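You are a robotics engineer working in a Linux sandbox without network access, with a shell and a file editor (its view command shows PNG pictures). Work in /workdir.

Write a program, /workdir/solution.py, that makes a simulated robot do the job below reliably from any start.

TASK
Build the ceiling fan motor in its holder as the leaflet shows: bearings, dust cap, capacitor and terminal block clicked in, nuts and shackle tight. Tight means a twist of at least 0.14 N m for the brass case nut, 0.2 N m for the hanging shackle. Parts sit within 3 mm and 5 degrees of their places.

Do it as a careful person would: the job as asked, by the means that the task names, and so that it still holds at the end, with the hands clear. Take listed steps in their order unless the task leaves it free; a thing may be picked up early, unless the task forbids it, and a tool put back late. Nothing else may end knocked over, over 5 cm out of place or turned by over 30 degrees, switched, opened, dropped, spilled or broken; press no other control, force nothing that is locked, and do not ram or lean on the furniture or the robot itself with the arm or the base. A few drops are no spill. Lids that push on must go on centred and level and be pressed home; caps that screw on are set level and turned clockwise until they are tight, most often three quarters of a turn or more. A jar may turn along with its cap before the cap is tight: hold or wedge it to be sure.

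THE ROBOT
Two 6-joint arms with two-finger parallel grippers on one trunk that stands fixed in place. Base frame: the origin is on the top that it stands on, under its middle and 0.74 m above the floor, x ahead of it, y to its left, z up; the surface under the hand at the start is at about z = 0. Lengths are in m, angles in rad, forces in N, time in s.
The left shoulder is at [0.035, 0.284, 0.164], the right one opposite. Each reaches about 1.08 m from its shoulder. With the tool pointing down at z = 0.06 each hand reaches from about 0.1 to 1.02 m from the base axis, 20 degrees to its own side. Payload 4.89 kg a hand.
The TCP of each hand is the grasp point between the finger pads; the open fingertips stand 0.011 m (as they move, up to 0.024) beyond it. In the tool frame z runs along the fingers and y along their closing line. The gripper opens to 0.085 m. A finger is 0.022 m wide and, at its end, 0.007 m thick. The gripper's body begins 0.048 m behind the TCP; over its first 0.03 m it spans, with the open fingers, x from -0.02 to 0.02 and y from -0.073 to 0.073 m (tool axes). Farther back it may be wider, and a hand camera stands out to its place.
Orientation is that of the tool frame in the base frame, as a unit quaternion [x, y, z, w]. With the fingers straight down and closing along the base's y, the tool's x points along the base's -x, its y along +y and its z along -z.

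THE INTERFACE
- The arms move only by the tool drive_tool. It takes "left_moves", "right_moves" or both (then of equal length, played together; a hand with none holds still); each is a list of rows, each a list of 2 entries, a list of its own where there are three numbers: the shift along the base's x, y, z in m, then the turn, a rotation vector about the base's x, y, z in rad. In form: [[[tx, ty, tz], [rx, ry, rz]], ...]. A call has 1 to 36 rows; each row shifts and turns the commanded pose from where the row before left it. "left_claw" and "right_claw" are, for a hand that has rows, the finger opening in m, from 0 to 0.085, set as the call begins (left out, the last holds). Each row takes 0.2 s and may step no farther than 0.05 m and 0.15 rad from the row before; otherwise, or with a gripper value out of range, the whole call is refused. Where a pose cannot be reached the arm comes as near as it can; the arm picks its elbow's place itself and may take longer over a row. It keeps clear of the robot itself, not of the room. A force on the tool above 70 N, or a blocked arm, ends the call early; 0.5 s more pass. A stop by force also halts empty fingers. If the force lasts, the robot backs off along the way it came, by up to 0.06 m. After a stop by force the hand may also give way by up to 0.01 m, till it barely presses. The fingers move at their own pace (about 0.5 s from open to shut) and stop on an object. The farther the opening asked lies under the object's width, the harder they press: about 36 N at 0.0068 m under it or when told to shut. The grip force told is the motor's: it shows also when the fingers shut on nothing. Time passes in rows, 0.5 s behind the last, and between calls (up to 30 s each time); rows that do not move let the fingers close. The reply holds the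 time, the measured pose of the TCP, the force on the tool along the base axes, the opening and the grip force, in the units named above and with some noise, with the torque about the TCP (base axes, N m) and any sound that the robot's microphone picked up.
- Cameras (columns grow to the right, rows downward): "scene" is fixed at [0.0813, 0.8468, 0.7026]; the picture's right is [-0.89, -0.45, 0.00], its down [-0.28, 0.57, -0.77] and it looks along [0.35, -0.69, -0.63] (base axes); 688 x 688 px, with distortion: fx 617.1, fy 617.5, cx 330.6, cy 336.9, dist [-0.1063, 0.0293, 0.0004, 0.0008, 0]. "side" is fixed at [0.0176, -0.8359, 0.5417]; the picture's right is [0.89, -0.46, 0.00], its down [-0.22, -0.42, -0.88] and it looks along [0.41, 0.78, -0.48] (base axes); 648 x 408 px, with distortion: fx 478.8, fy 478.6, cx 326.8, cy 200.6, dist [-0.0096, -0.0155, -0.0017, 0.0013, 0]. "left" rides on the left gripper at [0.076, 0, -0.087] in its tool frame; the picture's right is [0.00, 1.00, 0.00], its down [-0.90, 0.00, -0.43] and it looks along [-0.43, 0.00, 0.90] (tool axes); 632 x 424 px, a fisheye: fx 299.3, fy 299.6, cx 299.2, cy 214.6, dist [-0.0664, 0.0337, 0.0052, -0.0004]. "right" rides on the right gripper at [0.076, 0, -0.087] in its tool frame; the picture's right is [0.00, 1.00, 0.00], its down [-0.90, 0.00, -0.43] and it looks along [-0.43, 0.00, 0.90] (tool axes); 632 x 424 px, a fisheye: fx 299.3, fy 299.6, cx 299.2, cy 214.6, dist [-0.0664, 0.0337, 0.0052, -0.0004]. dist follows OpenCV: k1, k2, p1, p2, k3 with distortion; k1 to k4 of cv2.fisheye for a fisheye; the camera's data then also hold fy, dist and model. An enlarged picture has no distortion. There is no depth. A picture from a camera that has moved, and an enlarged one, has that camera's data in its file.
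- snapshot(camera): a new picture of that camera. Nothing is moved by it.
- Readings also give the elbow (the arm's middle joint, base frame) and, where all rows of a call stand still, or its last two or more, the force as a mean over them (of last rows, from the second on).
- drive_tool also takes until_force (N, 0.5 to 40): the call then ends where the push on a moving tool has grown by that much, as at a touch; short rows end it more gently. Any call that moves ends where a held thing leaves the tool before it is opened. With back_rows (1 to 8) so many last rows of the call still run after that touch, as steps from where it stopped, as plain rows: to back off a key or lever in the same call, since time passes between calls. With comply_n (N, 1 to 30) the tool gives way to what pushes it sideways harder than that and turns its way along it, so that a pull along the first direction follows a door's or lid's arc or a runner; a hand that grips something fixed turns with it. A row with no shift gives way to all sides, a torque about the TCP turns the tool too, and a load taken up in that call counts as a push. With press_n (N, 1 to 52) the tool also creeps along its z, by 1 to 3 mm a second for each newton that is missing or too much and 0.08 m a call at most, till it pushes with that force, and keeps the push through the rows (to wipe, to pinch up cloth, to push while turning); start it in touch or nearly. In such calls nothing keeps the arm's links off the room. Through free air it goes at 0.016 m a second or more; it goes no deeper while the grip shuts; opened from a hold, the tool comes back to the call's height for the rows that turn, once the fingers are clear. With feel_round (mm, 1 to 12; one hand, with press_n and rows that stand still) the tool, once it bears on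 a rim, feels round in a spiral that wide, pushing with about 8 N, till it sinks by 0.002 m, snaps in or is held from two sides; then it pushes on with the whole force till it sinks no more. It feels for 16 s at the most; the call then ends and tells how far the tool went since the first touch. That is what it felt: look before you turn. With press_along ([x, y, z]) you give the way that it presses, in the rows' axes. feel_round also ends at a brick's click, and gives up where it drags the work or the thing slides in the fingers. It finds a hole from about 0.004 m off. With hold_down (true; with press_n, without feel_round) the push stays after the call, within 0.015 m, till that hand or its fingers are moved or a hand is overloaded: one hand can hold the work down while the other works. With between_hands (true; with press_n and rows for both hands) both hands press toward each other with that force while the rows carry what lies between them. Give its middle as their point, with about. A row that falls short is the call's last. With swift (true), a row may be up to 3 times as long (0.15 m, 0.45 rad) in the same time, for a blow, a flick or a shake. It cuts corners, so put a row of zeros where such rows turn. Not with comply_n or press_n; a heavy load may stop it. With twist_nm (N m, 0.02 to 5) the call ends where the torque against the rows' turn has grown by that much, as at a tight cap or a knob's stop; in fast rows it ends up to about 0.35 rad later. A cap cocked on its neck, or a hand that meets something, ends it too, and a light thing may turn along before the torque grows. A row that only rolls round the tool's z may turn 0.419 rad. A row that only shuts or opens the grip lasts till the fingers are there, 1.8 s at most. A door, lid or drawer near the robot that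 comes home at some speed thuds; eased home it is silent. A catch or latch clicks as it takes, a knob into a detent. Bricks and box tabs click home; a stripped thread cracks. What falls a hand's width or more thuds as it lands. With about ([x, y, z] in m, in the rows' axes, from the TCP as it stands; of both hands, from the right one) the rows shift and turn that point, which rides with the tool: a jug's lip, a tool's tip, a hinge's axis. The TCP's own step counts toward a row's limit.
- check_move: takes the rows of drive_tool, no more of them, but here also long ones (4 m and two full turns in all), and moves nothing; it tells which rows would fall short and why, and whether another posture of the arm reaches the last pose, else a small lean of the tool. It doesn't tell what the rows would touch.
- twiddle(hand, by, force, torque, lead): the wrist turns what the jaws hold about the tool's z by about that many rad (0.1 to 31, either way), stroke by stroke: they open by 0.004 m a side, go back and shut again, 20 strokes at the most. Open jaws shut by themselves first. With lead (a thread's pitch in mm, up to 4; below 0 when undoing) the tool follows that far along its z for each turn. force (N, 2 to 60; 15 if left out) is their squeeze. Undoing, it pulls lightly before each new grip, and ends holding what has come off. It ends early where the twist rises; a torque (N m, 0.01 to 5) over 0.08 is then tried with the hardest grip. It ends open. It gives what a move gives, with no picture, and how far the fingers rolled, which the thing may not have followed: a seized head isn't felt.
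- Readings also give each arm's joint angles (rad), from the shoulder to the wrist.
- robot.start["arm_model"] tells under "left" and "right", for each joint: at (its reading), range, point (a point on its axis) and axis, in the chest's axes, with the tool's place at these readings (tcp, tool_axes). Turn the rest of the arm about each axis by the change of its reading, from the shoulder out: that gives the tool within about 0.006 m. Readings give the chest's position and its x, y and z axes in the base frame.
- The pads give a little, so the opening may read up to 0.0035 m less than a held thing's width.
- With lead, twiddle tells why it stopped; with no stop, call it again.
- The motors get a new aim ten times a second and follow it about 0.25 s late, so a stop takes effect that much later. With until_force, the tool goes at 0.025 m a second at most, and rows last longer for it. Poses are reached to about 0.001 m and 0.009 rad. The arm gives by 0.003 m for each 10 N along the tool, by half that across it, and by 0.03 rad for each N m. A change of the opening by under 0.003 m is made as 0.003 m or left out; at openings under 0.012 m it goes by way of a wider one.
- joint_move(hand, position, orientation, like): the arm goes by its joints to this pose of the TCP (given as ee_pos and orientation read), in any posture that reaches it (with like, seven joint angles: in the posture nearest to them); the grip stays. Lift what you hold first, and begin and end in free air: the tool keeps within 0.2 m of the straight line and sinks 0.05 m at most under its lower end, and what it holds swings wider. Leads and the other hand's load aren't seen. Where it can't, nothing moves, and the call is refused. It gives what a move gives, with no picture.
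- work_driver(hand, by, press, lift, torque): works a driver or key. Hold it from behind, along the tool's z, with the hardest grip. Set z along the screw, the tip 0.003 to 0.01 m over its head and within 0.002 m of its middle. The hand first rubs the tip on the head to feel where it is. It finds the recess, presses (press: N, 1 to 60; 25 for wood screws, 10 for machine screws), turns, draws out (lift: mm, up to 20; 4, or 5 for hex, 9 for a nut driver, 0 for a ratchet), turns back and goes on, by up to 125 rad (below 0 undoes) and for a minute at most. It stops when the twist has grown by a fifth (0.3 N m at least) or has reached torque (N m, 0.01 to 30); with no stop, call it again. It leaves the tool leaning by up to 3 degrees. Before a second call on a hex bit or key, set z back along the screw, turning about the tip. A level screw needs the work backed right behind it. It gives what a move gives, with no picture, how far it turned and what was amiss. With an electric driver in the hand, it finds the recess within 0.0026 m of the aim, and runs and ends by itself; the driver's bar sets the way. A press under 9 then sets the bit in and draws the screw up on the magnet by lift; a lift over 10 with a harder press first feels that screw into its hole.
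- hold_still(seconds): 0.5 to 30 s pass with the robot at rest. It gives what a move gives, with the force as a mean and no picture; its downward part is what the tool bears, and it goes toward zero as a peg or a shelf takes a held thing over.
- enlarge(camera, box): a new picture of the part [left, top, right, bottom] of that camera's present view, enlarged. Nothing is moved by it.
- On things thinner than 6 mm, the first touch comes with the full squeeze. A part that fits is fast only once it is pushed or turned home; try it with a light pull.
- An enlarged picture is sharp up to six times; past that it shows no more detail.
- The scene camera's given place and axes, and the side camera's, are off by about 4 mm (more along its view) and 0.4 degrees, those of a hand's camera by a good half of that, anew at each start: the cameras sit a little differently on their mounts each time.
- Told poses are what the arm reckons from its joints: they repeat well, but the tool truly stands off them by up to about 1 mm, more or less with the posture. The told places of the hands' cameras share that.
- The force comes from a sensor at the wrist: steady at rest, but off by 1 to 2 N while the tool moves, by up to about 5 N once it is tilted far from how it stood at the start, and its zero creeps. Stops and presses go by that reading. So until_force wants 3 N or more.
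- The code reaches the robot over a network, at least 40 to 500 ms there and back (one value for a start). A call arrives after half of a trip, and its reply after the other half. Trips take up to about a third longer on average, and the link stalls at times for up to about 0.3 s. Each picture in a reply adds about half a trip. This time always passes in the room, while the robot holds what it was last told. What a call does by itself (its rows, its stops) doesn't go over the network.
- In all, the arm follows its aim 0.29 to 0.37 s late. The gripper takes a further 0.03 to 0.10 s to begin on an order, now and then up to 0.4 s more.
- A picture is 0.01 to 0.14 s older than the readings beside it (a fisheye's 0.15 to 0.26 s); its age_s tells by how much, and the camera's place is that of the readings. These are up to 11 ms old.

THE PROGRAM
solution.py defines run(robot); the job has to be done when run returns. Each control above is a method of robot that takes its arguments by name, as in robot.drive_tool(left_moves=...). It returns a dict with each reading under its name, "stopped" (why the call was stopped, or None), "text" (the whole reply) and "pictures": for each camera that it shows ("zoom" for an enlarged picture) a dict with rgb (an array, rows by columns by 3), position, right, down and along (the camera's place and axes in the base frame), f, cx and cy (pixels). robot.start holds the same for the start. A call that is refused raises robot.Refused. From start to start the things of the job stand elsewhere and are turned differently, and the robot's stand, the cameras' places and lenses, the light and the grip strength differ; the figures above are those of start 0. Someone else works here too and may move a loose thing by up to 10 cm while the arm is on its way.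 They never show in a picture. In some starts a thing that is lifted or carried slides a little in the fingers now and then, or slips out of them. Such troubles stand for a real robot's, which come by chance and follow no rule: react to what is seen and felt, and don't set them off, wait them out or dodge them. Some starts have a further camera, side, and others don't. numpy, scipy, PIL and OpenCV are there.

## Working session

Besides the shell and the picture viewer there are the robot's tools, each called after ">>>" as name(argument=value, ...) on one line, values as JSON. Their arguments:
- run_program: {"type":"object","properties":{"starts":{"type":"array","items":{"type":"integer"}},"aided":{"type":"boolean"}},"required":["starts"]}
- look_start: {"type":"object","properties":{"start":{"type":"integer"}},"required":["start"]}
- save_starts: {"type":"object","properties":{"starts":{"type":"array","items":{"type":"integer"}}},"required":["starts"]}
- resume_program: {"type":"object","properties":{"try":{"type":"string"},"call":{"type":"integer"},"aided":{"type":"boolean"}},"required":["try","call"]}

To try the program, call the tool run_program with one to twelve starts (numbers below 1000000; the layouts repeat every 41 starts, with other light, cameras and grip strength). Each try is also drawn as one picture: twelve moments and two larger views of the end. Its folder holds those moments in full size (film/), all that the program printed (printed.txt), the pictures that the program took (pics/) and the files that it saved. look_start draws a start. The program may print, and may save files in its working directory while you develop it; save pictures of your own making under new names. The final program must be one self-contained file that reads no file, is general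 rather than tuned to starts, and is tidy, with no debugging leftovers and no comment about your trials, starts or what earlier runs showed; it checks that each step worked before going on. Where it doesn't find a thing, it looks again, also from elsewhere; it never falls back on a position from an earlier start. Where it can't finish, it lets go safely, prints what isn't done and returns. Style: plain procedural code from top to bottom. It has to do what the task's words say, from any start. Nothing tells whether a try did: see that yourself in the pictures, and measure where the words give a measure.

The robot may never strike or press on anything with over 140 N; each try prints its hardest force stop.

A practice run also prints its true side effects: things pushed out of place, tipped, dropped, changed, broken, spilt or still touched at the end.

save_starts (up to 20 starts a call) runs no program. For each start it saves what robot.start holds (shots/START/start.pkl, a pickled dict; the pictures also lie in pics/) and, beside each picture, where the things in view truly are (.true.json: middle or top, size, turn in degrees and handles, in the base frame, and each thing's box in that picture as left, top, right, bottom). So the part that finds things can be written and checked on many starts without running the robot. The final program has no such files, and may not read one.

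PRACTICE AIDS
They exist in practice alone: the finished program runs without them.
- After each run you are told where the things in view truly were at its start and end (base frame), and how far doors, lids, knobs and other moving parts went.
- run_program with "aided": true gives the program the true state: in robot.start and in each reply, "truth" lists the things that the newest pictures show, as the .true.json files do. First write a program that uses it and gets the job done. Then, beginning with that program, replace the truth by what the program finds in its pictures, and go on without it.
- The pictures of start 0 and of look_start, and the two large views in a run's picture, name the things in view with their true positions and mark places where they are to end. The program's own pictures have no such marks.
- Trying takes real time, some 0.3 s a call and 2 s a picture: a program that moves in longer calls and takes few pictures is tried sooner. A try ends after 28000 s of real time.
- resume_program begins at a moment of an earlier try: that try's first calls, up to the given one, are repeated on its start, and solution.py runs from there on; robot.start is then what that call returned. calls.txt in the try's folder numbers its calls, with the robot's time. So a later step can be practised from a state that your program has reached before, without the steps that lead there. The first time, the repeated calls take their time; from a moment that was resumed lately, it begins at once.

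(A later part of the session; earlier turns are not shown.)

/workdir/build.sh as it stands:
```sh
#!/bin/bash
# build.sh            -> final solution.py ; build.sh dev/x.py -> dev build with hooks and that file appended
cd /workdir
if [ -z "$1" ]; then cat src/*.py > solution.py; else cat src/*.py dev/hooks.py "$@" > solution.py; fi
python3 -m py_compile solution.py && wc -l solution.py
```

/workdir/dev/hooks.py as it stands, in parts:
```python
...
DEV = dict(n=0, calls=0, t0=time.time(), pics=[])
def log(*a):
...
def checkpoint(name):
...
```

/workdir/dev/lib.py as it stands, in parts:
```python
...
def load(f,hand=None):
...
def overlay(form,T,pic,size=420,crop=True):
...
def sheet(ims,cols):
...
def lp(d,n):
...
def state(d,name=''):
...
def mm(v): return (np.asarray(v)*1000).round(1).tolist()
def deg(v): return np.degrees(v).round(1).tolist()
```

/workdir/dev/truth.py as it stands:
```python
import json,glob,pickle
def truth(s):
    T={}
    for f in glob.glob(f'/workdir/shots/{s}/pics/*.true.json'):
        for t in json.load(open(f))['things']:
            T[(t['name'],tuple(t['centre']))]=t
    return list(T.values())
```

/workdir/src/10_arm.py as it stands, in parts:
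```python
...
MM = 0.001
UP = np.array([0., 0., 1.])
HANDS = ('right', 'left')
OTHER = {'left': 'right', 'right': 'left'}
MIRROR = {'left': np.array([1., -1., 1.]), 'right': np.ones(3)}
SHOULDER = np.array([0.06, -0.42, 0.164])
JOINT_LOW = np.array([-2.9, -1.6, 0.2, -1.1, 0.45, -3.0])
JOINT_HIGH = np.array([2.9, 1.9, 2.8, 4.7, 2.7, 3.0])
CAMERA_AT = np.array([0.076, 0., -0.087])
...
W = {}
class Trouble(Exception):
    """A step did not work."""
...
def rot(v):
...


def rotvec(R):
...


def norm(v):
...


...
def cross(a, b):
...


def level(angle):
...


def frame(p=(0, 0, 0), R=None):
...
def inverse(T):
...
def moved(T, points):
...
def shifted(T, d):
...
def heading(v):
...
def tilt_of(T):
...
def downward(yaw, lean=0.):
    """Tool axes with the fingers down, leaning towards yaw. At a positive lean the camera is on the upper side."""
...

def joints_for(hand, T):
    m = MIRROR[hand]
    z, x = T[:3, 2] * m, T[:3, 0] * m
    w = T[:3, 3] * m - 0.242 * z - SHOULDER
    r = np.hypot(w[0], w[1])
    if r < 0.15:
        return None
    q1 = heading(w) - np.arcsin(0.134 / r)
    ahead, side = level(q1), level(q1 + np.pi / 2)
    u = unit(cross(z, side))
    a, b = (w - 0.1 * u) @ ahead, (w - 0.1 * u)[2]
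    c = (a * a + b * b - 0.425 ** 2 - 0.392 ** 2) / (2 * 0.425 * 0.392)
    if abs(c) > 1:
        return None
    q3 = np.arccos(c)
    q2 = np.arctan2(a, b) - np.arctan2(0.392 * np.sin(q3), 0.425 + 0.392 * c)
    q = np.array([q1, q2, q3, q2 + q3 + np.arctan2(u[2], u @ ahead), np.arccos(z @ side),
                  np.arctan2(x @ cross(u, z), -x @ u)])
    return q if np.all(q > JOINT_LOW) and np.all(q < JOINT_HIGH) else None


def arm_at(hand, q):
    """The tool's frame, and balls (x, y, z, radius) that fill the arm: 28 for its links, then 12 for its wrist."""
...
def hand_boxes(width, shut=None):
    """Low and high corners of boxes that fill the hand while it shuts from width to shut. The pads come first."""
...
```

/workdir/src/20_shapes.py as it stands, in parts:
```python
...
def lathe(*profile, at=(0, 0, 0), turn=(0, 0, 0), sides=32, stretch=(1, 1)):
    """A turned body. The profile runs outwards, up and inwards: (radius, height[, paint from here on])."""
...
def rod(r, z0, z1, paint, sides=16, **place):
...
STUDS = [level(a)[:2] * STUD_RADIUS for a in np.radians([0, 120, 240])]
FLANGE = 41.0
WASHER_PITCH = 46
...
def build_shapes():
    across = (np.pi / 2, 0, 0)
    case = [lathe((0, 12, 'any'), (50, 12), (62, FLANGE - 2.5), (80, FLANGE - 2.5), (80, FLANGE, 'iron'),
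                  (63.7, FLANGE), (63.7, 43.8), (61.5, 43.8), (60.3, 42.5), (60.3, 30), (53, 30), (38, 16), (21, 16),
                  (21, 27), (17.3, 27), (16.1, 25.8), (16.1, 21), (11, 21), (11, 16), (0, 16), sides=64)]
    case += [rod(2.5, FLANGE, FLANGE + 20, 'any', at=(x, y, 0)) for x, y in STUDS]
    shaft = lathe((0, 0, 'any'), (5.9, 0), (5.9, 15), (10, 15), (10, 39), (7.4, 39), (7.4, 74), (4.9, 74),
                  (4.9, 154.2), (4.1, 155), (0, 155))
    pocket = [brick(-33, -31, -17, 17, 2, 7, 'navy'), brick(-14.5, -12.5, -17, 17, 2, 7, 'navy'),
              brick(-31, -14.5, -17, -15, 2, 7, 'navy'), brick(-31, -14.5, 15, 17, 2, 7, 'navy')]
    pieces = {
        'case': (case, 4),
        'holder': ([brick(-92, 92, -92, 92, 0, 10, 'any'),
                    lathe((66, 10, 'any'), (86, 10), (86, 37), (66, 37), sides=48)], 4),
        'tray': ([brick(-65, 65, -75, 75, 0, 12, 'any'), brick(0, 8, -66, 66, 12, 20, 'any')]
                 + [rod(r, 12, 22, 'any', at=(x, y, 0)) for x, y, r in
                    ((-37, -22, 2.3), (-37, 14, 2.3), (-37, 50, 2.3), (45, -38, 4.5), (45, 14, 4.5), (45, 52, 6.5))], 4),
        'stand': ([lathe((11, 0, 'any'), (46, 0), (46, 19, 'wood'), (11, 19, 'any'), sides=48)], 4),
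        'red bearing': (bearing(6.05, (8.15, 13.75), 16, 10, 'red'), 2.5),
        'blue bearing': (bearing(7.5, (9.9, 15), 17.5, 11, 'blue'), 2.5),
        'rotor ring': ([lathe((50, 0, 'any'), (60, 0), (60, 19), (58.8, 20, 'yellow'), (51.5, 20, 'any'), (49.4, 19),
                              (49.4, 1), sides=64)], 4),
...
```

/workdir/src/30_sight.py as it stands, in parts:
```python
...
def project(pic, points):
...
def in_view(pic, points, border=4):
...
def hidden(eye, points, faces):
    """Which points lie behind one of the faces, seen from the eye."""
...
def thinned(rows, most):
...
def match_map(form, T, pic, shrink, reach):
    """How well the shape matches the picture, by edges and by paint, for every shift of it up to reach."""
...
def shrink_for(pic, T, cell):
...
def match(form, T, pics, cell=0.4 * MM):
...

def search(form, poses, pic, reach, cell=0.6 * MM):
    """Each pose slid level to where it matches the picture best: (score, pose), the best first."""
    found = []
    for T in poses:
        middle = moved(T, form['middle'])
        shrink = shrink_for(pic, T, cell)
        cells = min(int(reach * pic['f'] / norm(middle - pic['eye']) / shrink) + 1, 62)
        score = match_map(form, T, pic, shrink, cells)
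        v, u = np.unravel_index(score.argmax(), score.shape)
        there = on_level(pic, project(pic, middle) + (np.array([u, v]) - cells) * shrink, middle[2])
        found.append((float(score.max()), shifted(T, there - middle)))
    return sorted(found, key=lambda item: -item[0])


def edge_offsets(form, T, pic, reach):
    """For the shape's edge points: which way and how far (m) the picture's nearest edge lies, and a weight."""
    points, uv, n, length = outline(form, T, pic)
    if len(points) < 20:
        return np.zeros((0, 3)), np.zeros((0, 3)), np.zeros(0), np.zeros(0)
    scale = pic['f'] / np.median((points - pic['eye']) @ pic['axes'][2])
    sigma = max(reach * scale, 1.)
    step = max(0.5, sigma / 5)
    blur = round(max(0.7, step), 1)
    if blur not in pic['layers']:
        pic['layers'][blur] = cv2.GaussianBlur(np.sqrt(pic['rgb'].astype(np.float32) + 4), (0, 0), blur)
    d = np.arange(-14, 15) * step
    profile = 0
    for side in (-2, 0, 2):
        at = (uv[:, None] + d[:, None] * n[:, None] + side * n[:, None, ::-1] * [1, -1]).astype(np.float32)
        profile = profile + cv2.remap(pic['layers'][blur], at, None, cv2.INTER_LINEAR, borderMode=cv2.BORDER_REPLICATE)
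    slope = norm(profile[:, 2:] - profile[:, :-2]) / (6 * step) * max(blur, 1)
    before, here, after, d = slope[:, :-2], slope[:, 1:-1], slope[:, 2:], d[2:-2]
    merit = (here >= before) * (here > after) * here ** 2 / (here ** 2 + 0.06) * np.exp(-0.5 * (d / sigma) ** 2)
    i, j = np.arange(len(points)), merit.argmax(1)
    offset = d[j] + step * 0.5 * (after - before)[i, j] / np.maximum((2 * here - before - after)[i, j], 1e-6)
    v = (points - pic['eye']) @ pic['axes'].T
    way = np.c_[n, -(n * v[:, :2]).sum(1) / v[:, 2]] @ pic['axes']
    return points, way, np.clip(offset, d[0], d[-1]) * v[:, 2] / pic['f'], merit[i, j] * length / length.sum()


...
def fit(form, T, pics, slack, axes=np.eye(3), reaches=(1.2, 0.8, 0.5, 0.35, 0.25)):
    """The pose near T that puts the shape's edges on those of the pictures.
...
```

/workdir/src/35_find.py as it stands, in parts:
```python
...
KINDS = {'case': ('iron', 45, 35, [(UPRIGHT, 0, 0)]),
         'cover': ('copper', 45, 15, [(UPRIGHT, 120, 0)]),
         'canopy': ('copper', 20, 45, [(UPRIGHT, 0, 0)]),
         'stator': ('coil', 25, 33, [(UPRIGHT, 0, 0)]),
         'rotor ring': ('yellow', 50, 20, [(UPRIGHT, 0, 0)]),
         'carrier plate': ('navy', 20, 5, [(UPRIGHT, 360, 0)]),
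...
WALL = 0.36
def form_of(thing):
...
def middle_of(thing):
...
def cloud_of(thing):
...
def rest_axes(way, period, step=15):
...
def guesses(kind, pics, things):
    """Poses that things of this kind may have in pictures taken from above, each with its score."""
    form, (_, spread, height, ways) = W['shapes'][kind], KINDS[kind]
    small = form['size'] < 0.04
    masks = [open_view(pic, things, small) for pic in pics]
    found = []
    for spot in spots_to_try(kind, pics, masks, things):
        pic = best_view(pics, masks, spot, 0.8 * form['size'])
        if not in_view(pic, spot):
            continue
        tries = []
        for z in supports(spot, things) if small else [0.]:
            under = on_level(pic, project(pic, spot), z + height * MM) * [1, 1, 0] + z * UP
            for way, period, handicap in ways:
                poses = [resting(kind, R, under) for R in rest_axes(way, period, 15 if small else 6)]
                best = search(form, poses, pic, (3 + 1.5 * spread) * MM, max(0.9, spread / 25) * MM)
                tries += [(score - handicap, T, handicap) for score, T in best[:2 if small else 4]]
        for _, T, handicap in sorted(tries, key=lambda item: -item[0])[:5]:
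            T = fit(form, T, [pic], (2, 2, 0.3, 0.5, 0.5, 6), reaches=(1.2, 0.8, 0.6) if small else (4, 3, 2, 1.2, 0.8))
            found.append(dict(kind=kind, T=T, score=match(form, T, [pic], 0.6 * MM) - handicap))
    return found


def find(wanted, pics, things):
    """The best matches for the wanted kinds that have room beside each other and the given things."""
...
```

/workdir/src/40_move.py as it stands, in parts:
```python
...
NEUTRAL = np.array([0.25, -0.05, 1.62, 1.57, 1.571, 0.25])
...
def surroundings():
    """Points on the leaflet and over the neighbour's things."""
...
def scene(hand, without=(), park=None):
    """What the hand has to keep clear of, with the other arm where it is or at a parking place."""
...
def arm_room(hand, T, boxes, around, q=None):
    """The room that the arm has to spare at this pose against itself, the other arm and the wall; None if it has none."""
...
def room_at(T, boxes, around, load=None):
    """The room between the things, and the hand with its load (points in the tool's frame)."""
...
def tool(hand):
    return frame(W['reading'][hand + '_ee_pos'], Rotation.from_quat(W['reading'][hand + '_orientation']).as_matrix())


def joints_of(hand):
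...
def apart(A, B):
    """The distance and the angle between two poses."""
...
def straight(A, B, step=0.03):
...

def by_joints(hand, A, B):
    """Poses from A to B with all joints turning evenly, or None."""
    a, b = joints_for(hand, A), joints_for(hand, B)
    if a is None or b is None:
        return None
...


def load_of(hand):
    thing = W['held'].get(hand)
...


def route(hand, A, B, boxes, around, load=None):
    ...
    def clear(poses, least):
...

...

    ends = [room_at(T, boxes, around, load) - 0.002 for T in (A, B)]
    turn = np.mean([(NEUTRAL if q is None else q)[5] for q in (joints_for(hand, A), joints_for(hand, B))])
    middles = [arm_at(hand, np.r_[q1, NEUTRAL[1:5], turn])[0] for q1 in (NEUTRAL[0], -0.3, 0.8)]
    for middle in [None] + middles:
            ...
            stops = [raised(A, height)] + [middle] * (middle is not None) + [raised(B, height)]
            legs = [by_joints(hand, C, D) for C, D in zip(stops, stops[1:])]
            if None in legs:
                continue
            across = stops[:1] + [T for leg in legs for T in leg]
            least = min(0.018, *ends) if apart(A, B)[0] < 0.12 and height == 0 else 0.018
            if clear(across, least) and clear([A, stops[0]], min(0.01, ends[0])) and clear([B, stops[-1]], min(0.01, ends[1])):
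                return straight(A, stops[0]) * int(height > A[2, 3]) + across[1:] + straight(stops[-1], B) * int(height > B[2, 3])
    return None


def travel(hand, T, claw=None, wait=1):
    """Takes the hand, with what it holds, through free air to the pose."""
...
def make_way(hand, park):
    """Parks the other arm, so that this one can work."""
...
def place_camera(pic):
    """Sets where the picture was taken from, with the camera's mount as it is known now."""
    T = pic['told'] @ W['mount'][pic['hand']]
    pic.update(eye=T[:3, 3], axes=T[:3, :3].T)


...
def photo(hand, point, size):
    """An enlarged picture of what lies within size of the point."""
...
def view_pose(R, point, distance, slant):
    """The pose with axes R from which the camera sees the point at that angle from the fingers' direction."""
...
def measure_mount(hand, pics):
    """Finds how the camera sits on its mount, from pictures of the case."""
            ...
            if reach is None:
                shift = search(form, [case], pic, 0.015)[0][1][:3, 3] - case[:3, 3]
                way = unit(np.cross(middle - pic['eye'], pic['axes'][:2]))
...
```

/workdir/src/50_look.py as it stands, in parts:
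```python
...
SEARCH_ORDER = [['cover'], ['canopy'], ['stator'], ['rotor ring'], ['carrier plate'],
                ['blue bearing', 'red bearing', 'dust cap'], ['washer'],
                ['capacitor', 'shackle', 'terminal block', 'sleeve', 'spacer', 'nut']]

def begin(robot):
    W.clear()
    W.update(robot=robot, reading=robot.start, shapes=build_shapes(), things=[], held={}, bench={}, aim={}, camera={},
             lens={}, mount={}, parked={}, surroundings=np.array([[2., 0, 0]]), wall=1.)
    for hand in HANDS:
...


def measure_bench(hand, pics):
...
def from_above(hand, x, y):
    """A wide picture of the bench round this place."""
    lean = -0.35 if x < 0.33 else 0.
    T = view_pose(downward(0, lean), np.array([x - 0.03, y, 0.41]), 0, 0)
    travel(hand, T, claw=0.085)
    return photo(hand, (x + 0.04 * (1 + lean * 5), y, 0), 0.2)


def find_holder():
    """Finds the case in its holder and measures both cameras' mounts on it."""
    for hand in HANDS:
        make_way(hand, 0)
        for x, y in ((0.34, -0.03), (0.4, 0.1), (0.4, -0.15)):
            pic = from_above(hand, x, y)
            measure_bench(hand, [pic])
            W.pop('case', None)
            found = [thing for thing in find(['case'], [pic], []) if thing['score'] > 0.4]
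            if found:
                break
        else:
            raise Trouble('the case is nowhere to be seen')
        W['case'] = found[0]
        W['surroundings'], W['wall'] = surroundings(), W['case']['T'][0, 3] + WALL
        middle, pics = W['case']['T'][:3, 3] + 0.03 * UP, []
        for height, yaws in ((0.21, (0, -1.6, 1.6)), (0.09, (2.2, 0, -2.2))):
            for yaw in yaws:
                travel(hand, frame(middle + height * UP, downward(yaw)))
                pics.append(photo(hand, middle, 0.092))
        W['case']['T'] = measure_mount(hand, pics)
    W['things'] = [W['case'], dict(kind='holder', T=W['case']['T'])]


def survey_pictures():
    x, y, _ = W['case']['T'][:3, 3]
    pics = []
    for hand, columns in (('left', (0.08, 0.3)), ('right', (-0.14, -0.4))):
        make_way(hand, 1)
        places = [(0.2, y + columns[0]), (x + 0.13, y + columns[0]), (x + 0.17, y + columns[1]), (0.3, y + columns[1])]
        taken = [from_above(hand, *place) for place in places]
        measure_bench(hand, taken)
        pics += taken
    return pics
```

View /workdir/dev/m.png

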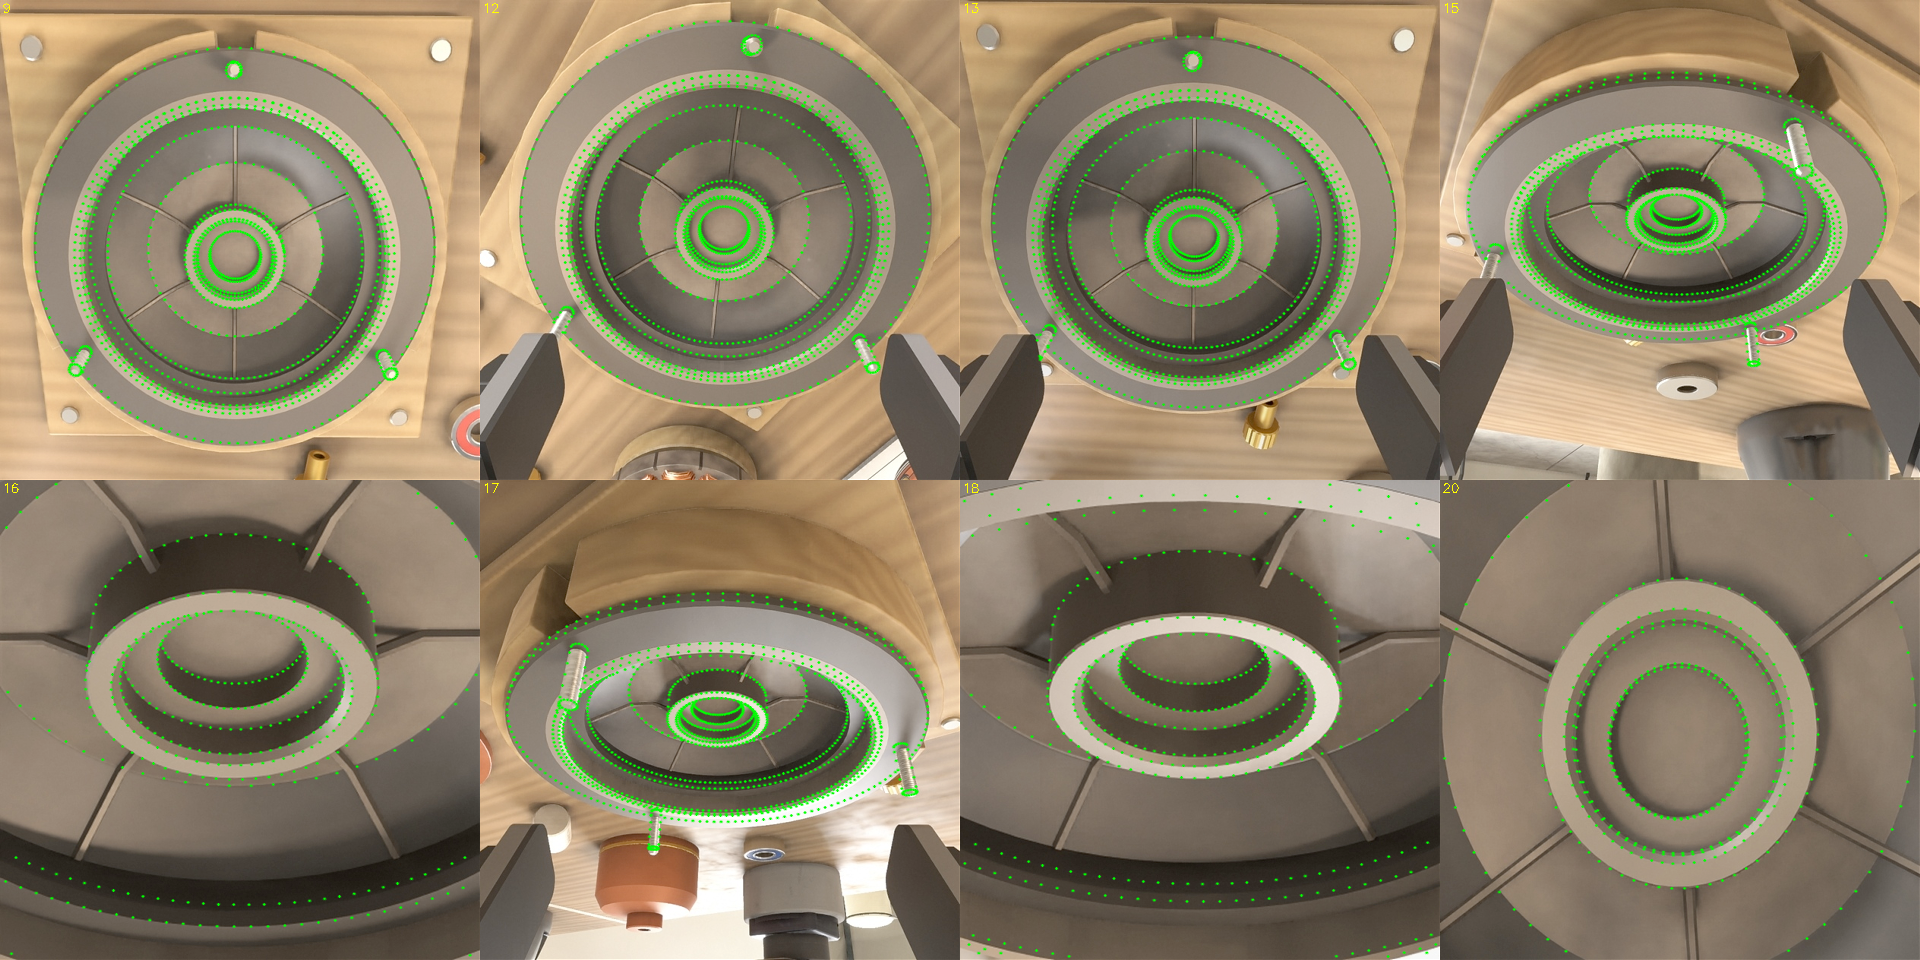

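```bash
cd /workdir; cat > dev/hough.py <<'E'
def hough(pics,T,r0,r1,z0,z1,st=.15,n=120):
    r,z=np.meshgrid(np.arange(r0,r1,st),np.arange(z0,z1,st)); a=np.arange(n)*2*np.pi/n; acc=0
    for p in pics:
        g=cv2.GaussianBlur(np.sqrt(p['rgb'].astype(np.float32).mean(2)+4),(0,0),.8); gx,gy=cv2.Sobel(g,-1,1,0)/8,cv2.Sobel(g,-1,0,1)/8
        m=np.hypot(gx,gy); l=cv2.dilate(m,np.ones((3,3))); m=(m/(l+.08))**4
        for b in a:
            P=moved(T,np.dstack([r*np.cos(b),r*np.sin(b),z])*MM); uv=project(p,P).astype(np.float32)
            acc=acc+cv2.remap(m,uv,None,1)
    return acc/len(pics)/n,r,z
def peaks(acc,r,z,k=16,w=7):
    i=np.argwhere(acc==maximum_filter(acc,w)); i=sorted(i,key=lambda j:-acc[tuple(j)])[:k]
    return [(round(r[tuple(j)],2).item(),round(z[tuple(j)],2).item(),int(acc[tuple(j)]*100)) for j in i]
def show(acc,k=2): return cv2.resize(np.dstack([(255*(acc/acc.max()))[::-1]]*3).astype(np.uint8),None,fx=k,fy=k)
E
cat > dev/t9.py <<'E'
exec(open('/workdir/dev/lib.py').read()); exec(open('/workdir/dev/hough.py').read())
d='runs/010_start6'; state(d)
pics=[lp(d,n) for n in (9,10,11,12,13,14,15,17,19,21)]
for p in pics: place_camera(p)
T=frame(W['case']['T'][:3,3]*[1,1,0])
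acc,r,z=hough(pics,T,5,92,10,50); print(sorted(peaks(acc,r,z,22))); sheet([show(acc)],1)
E
python3 dev/t9.py
```

```text
[(9.65, 17.5, 16), (10.7, 16.9, 16), (10.7, 21.55, 25), (15.35, 31.15, 16), (15.5, 28.75, 19), (15.8, 26.65, 25), (15.95, 21.85, 18), (16.85, 24.25, 20), (17.15, 27.55, 23), (17.75, 17.2, 16), (20.9, 27.4, 28), (37.85, 16.6, 22), (38.15, 15.55, 22), (53.15, 34.6, 22), (59.45, 45.4, 18), (60.05, 43.3, 29), (60.05, 46.6, 15), (60.35, 33.85, 17), (61.25, 44.65, 21), (65.75, 44.65, 25), (79.55, 44.05, 24), (80.45, 42.55, 22)]
```

View /workdir/dev/m.png

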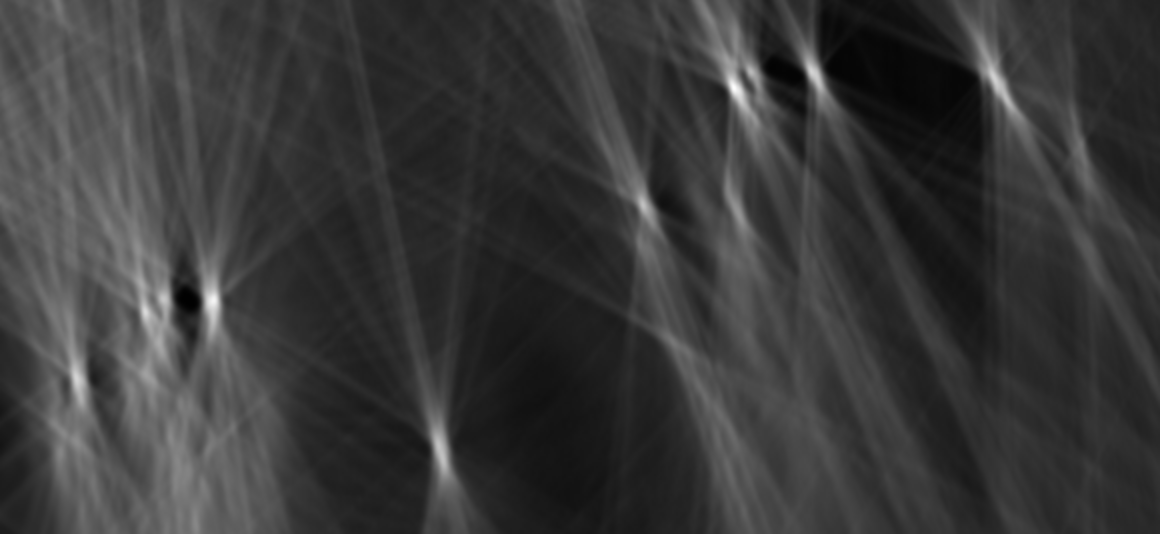

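```bash
cd /workdir; python3 - <<'E'
s=open('src/20_shapes.py').read()
a=s.index("    case = [lathe("); b=s.index("    shaft = lathe")
s=s[:a]+"""    case = [lathe((0, 12, 'any'), (50, 12), (62, 41), (80, 41), (80, FLANGE, 'iron'), (66, FLANGE, 'metal'),
                  (61.5, FLANGE, 'any'), (60.3, 42.8), (60.3, 34), (53.3, 34, 'iron'), (38, 16), (21, 16, 'any'), (21, 27),
                  (17.2, 27), (16, 25.8), (16, 21), (10.8, 21), (10.8, 16), (0, 16), sides=64)]
    case += [rod(2.5, FLANGE, STUD_TOP, 'any', at=(x, y, 0)) for x, y in STUDS]
"""+s[b:]
s=s.replace("FLANGE = 41.0","FLANGE, STUD_TOP = 44, 61").replace("(86, 10), (86, 37), (66, 37)","(86, 10), (86, 39), (66, 39)")
open('src/20_shapes.py','w').write(s)
E
cat > dev/t9.py <<'E'
exec(open('/workdir/dev/lib.py').read()); exec(open('/workdir/dev/hough.py').read())
d='runs/010_start6'; state(d); T0=frame(W['case']['T'][:3,3]*[1,1,0])
for h,ns in (('right',range(2,8)),('left',range(9,15)),('left',list(range(9,15))+[15,17,19,21])):
    pics=[lp(d,n) for n in ns]; W['mount'][h]=np.eye(4); W['case']['T']=T0
    for p in pics: place_camera(p)
    T=measure_mount(h,pics); print(h,mm(T[:3,3]),deg(rotvec(T[:3,:3])),mm(W['mount'][h][:3,3]),np.degrees(rotvec(W['mount'][h][:3,:3])).round(2),round(match(SH['case'],T,pics),2))
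    print('  each',[mm(fit(SH['case'],T,[p],(2,2,2,.1,.1,1))[:3,3]-T[:3,3]) for p in pics])
acc,r,z=hough(pics,T,5,92,10,50); print(sorted(peaks(acc,r,z,18)))
pics=[lp(d,n) for n in (15,17,19,21,12)]; ims=[]
for p in pics:
    place_camera(p)
    for x,y in STUDS:
        c=moved(T,np.array([x,y,53])*MM)
        if in_view(p,c,20): ims.append(overlay(dict(SH['case'],middle=np.array([x,y,53])*MM,size=.013),T,p,200))
sheet(ims,7)
E
python3 dev/t9.py
```

```text
right [315.4, -119.6, 0.0] [-0.0, 0.0, -0.1] [-1.0, 0.7, 1.0] [ 0.09 -0.04  0.03] 0.76
  each [[0.1, -0.3, 0.3], [-0.0, -0.0, 0.1], [-0.2, 0.0, 0.1], [0.2, 0.1, 0.0], [0.0, 0.2, 0.2], [0.0, 0.0, -0.2]]
left [314.5, -120.7, 0.0] [-0.0, 0.0, -0.1] [-0.4, 0.5, 1.9] [ 0.17 -0.21 -0.06] 0.73
  each [[-0.1, 0.1, 0.0], [-0.1, -0.0, -0.1], [0.0, -0.0, -0.1], [0.1, 0.0, 0.0], [0.1, 0.1, 0.3], [0.1, -0.1, -0.3]]
left [314.5, -120.7, 0.1] [-0.0, 0.0, 0.0] [-0.5, 0.6, 1.8] [ 0.18 -0.19 -0.13] 0.71
  each [[-0.1, 0.1, -0.0], [-0.1, -0.0, -0.2], [0.0, -0.0, -0.2], [0.2, -0.0, -0.0], [0.0, 0.0, 0.2], [0.1, -0.0, -0.3], [0.1, 0.1, 0.1], [0.1, 0.0, 0.1], [-0.1, 0.1, -0.2], [-0.1, 0.0, 0.1]]
[(10.85, 16.15, 21), (10.85, 20.95, 42), (16.1, 20.95, 24), (16.1, 25.9, 39), (17.3, 26.95, 39), (18.5, 13.15, 17), (20.75, 26.8, 50), (38.0, 16.0, 39), (53.3, 31.0, 20), (53.45, 33.85, 35), (60.2, 34.15, 23), (60.2, 42.85, 52), (60.35, 46.45, 19), (61.4, 44.05, 35), (66.05, 44.05, 47), (79.1, 44.05, 27), (80.0, 43.0, 40), (85.85, 38.35, 22)]
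```

View /workdir/dev/m.png

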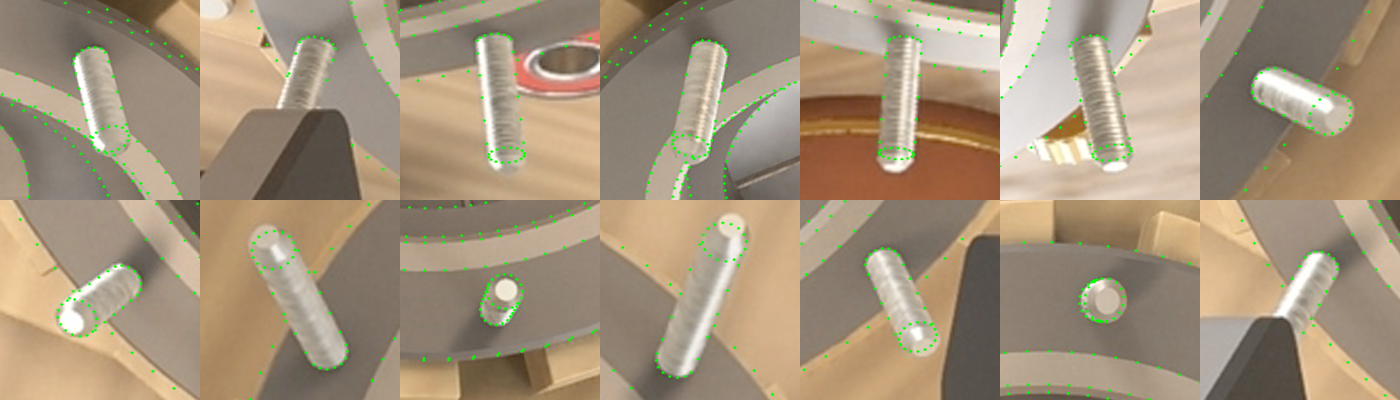

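```bash
cd /workdir
python3 - <<'E'
import pickle
print(pickle.load(open('/workdir/shots/0/start.pkl','rb'))['arm_model']['right']['range'])
s=open('src/20_shapes.py').read()
s=s.replace("(80, 41), (80, FLANGE, 'iron')","(80, 41), (80, 43), (79, FLANGE, 'iron')").replace("(21, 16, 'any'), (21, 27),\n                  (17.2, 27), (16, 25.8), (16, 21)","(20.8, 16, 'any'), (20.8, 27),\n                  (17.3, 27), (16.1, 25.9), (16.1, 21)")
s=s.replace("case += [rod(2.5, FLANGE, STUD_TOP, 'any', at=(x, y, 0)) for x, y in STUDS]","case += [lathe((0, FLANGE, 'any'), (2.5, FLANGE), (2.5, STUD_TOP - 1.5), (1.5, STUD_TOP), (0, STUD_TOP), at=(x, y, 0),\n                   sides=16) for x, y in STUDS]").replace("44, 61","44, 63")
open('src/20_shapes.py','w').write(s)

s=open('src/10_arm.py').read()
s=s.replace("-1.1, 0.45, -3.0]","-1.1, 0.45, -6.]").replace("4.7, 2.7, 3.0]","4.7, 2.7, 6.]")
s=s.replace("def joints_for(hand, T):\n","def joints_for(hand, T, roll=0.):\n    \"\"\"The joint angles for a pose of the tool, the last within half a turn of roll; None if it is out of reach.\"\"\"\n")
s=s.replace("np.arctan2(x @ cross(u, z), -x @ u)])","(np.arctan2(x @ cross(u, z), -x @ u) - roll + np.pi) % (2 * np.pi) - np.pi + roll])")
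open('src/10_arm.py','w').write(s)

s=open('src/30_sight.py').read()
a=s.index("def search("); b=s.index("def edge_offsets")
s=s[:a]+'''def search(form, poses, pics, reach, cell=0.6 * MM, rises=(0,)):
    """Each pose slid sideways, and by one of the rises, to where it matches best: (score, pose), the best first."""
    middle = np.mean([moved(T, form['middle']) for T in poses], 0)
    across = np.arange(-int(reach / cell), int(reach / cell) + 1) * cell
    shifts = np.stack(np.meshgrid(across, across, rises), -1).reshape(-1, 3)
    maps = []
    for pic in pics:
        shrink = shrink_for(pic, frame(middle), cell)
        uv = np.clip(np.round((project(pic, middle + shifts) - project(pic, middle)) / shrink), -62, 62).astype(int)
        maps.append((pic, shrink, np.abs(uv).max(), uv + np.abs(uv).max()))
    found = []
    for T in poses:
        score = np.mean([match_map(form, T, pic, shrink, cells)[uv[:, 1], uv[:, 0]] for pic, shrink, cells, uv in maps], 0)
        found.append((float(score.max()), shifted(T, shifts[score.argmax()])))
    return sorted(found, key=lambda item: -item[0])


'''+s[b:]
open('src/30_sight.py','w').write(s)
s=open('src/35_find.py').read()
s=s.replace("search(form, poses, pic, ","search(form, poses, [pic], ")
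open('src/35_find.py','w').write(s)

s=open('src/40_move.py').read()
s=s.replace("search(form, [case], pic, 0.015)","search(form, [case], [pic], 0.015)")
s=s.replace("""    return frame(W['reading'][hand + '_ee_pos'], Rotation.from_quat(W['reading'][hand + '_orientation']).as_matrix())""","""    reading = W['reading']
    return frame(reading[hand + '_ee_pos'] + W['offset'][hand], Rotation.from_quat(reading[hand + '_orientation']).as_matrix())""")
s=s.replace("T = pic['told'] @ W['mount'][pic['hand']]","T = shifted(pic['told'] @ W['mount'][pic['hand']], W['offset'][pic['hand']])")
a=s.index("def by_joints"); b=s.index("def load_of")
s=s[:a]+'''def by_joints(hand, stops, roll):
    """Poses through the stops with all joints turning evenly, from the wrist's present roll; None if out of reach."""
    poses = []
    for A, B in zip(stops, stops[1:]):
        a, b = joints_for(hand, A, roll), joints_for(hand, B, np.clip(roll, -0.5, 0.5))
        if a is None or b is None:
            return None
        count, roll = int(max(np.abs(b - a).max() / 0.1, *(np.array(apart(A, B)) / (0.03, 0.1)))) + 1, b[5]
        corners = [A] + [arm_at(hand, a + (b - a) * s)[0] for s in np.arange(1, count) / count] + [B]
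        poses += [T for C, D in zip(corners, corners[1:]) for T in straight(C, D, 0.042)]
    return poses


'''+s[b:]
s=s.replace("""    turn = np.mean([(NEUTRAL if q is None else q)[5] for q in (joints_for(hand, A), joints_for(hand, B))])
    middles = [arm_at(hand, np.r_[q1, NEUTRAL[1:5], turn])[0] for q1 in (NEUTRAL[0], -0.3, 0.8)]""","""    roll = joints_of(hand)[5]
    middles = [arm_at(hand, np.r_[q1, NEUTRAL[1:5], turn])[0] for turn in (roll, 0) for q1 in (NEUTRAL[0], -0.3, 0.8)]""")
s=s.replace("""            legs = [by_joints(hand, C, D) for C, D in zip(stops, stops[1:])]
            if None in legs:
                continue
            across = stops[:1] + [T for leg in legs for T in leg]
""","""            across = by_joints(hand, stops, roll)
            if across is None:
                continue
""").replace("clear(across, least)","clear(stops[:1] + across, least)").replace("+ across[1:] +","+ across +")
open('src/40_move.py','w').write(s)

s=open('src/50_look.py').read()
s=s.replace("lens={}, mount={},","lens={}, mount={}, offset={hand: np.zeros(3) for hand in HANDS},")
s=s.replace("""    lean = -0.35 if x < 0.33 else 0.
    T = view_pose(downward(0, lean), np.array([x - 0.03, y, 0.41]), 0, 0)
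    travel(hand, T, claw=0.085)
    return photo(hand, (x + 0.04 * (1 + lean * 5), y, 0), 0.2)""","""    lean, back = (0.35, 0.) if x < 0.33 else (0., 0.07)
    travel(hand, view_pose(downward(np.pi, lean), np.array([x - back, y, 0.41]), 0, 0), claw=0.085)
    return photo(hand, (x, y, 0), 0.2)""")
a=s.index("def find_holder"); 
s=s[:a]+'''def find_holder():
    """Finds the case in its holder, and measures on it the cameras' mounts and how the two arms' readings differ."""
    cases = {}
    for hand in HANDS:
        make_way(hand, 0)
        for x, y in ((0.36, -0.03), (0.42, 0.1), (0.42, -0.15)):
            pic = from_above(hand, x, y)
            measure_bench(hand, [pic])
            W.pop('case', None)
            found = [thing for thing in find(['case'], [pic], []) if thing['score'] > 0.45]
            if found:
                break
        else:
            raise Trouble('the case is nowhere to be seen')
        W['case'] = found[0]
        W['surroundings'], W['wall'] = surroundings(), W['case']['T'][0, 3] + WALL
        middle, pics = W['case']['T'][:3, 3] + 0.03 * UP, []
        for height, yaws in ((0.21, (0, -1.6, 1.6)), (0.1, (2.2, 0, -2.2))):
            for yaw in yaws:
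                travel(hand, frame(middle + height * UP, downward(np.pi + yaw)))
                pics.append(photo(hand, middle, 0.092))
        cases[hand] = measure_mount(hand, pics)
    middle = np.mean([T[:3, 3] for T in cases.values()], 0) * [1, 1, 0]
    for hand in HANDS:
        W['offset'][hand] = middle - cases[hand][:3, 3]
        W['aim'][hand] = shifted(W['aim'][hand], W['offset'][hand])
    W['case']['T'] = frame(middle, rot(np.mean([heading(T[:3, 0]) for T in cases.values()]) * UP))
    W['things'] = [W['case'], dict(kind='holder', T=W['case']['T'])]


def survey_pictures():
    x, y, _ = W['case']['T'][:3, 3]
    pics = []
    for hand, columns in (('left', (0.05, 0.3)), ('right', (-0.17, -0.4))):
        make_way(hand, 1)
        taken = [from_above(hand, *place) for place in ((0.22, y + columns[0]), (x + 0.15, y + columns[0]),
                                                        (x + 0.2, y + columns[1]), (0.27, y + columns[1]))]
        measure_bench(hand, taken)
        pics += taken
    return pics


def add_found(wanted, pics):
    """Looks for the wanted kinds in the pictures and notes them as loose parts."""
    for group in SEARCH_ORDER:
        if group == ['washer'] and not any(thing['kind'] == 'tray' for thing in W['things']):
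            washers = find(['washer'] * 2, pics, W['things'])
            W['things'] += find(['tray'], pics, W['things'] + washers) + find(['stand'], pics, W['things'])
        W['things'] += [dict(thing, loose=True) for thing in find([kind for kind in wanted if kind in group], pics, W['things'])]


def forget(thing):
    W['things'] = [other for other in W['things'] if other is not thing]


def screened(pic, thing):
    """The picture, with the other things that hide some of this one noted as its screens."""
    points, screens = thinned(cloud_of(thing), 60), pic['screens'][:1]
    for other in W['things']:
        if other is not thing and norm(middle_of(other) - middle_of(thing)) < form_of(other)['size'] + form_of(thing)['size'] + 0.06:
            faces = moved(other['T'], form_of(other)['faces'])
            if hidden(pic['eye'], points + 0.001 * UP, faces).mean() > 0.03:
                screens = screens + [faces]
    return dict(pic, screens=screens)


def unobstructed(eye, thing):
    """The share of the thing that no other thing hides from there."""
    points, share = thinned(cloud_of(thing), 30) + 0.002 * UP, 1.
    line = np.linspace(middle_of(thing), eye, 12)
    for other in W['things']:
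        if other is not thing and norm(line - middle_of(other)).min() < form_of(other)['size'] + form_of(thing)['size']:
            share -= hidden(moved(inverse(other['T']), eye), moved(inverse(other['T']), points), form_of(other)['faces']).mean()
    return share


def hand_costs(point):
    """How far it goes against the grain to use each hand at this point."""
    return {hand: 3 * max(0., point[1] * MIRROR[hand][1] + 0.03) + 0.15 * (W['parked'][hand] is not None) for hand in HANDS}


def close_ups(thing, size, hand=None):
    """Two pictures of the thing from near by, from directions that differ."""
    point, boxes = middle_of(thing), hand_boxes(0.085)
    distance = 0.185 + 0.8 * size
    options = []
    for side, cost in hand_costs(point).items():
        for park in range(len(PARKS)) if hand in (None, side) else ():
            for yaw in np.arange(12) * np.pi / 6:
                for lean in (0, 0.3, 0.55):
                    away = abs(rotvec(downward(yaw) @ tool(side)[:3, :3].T)[2])
                    options.append((cost + 0.3 * (W['parked'][OTHER[side]] != park) + 0.1 * away + lean, side, park, yaw, lean))
    best, arounds = None, {}
    for cost, side, park, yaw, lean in sorted(options):
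        if best and cost > best[0]:
            break
        poses = [view_pose(downward(yaw, lean), point, distance, slant) for slant in (lean * 0.6 - 0.08, lean * 0.3 + 0.5)]
        around = arounds.setdefault((side, park), None) or scene(side, park=park)
        arounds[side, park] = around
        if all(arm_room(side, T, boxes, around) is not None and room_at(T, boxes, around) > 0.02 for T in poses):
            cost += 2 * sum(1 - unobstructed(moved(T, CAMERA_AT), thing) for T in poses)
            best = min(best or (np.inf,), (cost, side, park, poses), key=lambda item: item[0])
    if best is None:
        raise Trouble(f"no view of the {thing['kind']}")
    _, side, park, poses = best
    make_way(side, park)
    pics = []
    for T in poses:
        travel(side, T, claw=0.085)
        pics.append(photo(side, point, size))
    return pics


def leaning_axes(kind):
    """All ways a part may lie or lean, some 15 degrees apart."""
    tips = [np.zeros(3)] + [level(a * 2 * np.pi / n) * angle for angle, n in ((0.27, 6), (0.55, 12), (0.8, 12)) for a in range(n)]
    kept, round_part = [], kind not in ('shackle', 'terminal block')
    for tip in tips if round_part else tips[:7]:
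        for way, period, _ in KINDS[kind][3][:None if round_part else 1]:
            for R in rest_axes(way, period):
                R = rot(tip) @ R
                nearest = max((abs(R[:, 2] @ K[:, 2]) if kind in REVERSIBLE else R[:, 2] @ K[:, 2] for K in kept), default=0)
                if not round_part or nearest < 0.975:
                    kept.append(R)
    return kept


def best_pose(kind, axes, middle, pics, reach, tries):
    """The best match in the pictures of a part with one of these axes, round the middle: (score, pose)."""
    form = W['shapes'][kind]
    poses = [frame(middle - R @ form['middle'], R) for R in axes]
    best = (-1, None)
    for _, T in search(form, poses, pics, reach, 0.8 * MM, np.arange(-14, 15, 2) * MM)[:tries]:
        T = search(form, [T], pics, 2 * MM, 0.5 * MM, np.arange(-3, 4) * MM)[0][1]
        T = fit(form, T, pics, (2, 2, 2, 6, 6, 6), reaches=(1.5, 1, 0.7, 0.5, 0.35, 0.25))
        best = max(best, (match(form, T, pics), T), key=lambda item: item[0])
    return best


def inspect(thing):
    """Measures a loose part's pose, and its kind, from near by. Tells whether it was there."""
    kind, middle, small = thing['kind'], middle_of(thing), form_of(thing)['size'] < 0.04
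    pics = close_ups(thing, form_of(thing)['size'] + 0.016)
    pics = [screened(pic, thing) if small else pic for pic in pics]
    axes = [rot([0, 0, yaw]) @ thing['T'][:3, :3] for yaw in (0, -0.15, 0.15)]
    score, T = best_pose(kind, axes, middle, pics, 0.01, 2)
    if score < 0.72 and small:
        for other in ('nut', 'spacer') if kind in ('nut', 'spacer') else (kind,):
            rival = best_pose(other, leaning_axes(other), middle, pics, 0.012, 6)
            if rival[0] > score + 0.02:
                (score, T), kind = rival, other
    if score < 0.42:
        return False
    if kind != thing['kind']:
        doubles = [other for other in W['things'] if other.get('loose') and other['kind'] == kind and not other.get('sure')]
        if doubles:
            min(doubles, key=lambda other: other['score'])['kind'] = thing['kind']
    thing.update(kind=kind, T=T, score=score, sure=True)
    return True
'''
s=s.replace("""

def begin(""","""REVERSIBLE = ('red bearing', 'blue bearing', 'spacer', 'sleeve', 'washer')


def begin(""",1)
open('src/50_look.py','w').write(s)
E
cat > dev/e6.py <<'E'
PARTS = ['red bearing', 'rotor ring', 'stator', 'spacer', 'cover'] + ['washer'] * 3 + ['nut'] * 3 + ['blue bearing', 'dust cap', 'carrier plate', 'terminal block', 'capacitor', 'sleeve', 'canopy', 'shackle']
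def run(robot):
    try:
        begin(robot); find_holder(); checkpoint('cal')
        log('case', mm(W['case']['T'][:3, 3]), deg(heading(W['case']['T'][:3, 0])), mm(W['offset']['right']), {h: mm(W['mount'][h][:3, 3]) for h in HANDS})
        add_found(PARTS, survey_pictures()); checkpoint('survey')
        for t in sorted([t for t in W['things'] if t.get('loose')], key=lambda t: t['T'][1, 3]):
            k, s, m, n = t['kind'], t['score'], middle_of(t), DEV['n']
            try: ok = inspect(t)
            except Trouble as e: ok = e
            log('insp', n + 1, k, round(s, 2), '->', ok, t['kind'], round(t['score'], 2), mm(middle_of(t)), 'moved', mm(middle_of(t) - m), 'tilt', deg(tilt_of(t['T'])), 'low', mm(cloud_of(t)[:, 2].min()))
        checkpoint('inspected')
    except Exception:
        log(traceback.format_exc())
E
./build.sh dev/e6.py
```

```text
[[-2.96706, 2.96706], [-1.65806, 1.95477], [0.0, 0.0], [0.03491, 2.86234], [-1.15192, 4.76475], [-2.96706, 2.96706], [-3.05433, 3.05433]]
1242 solution.py
```

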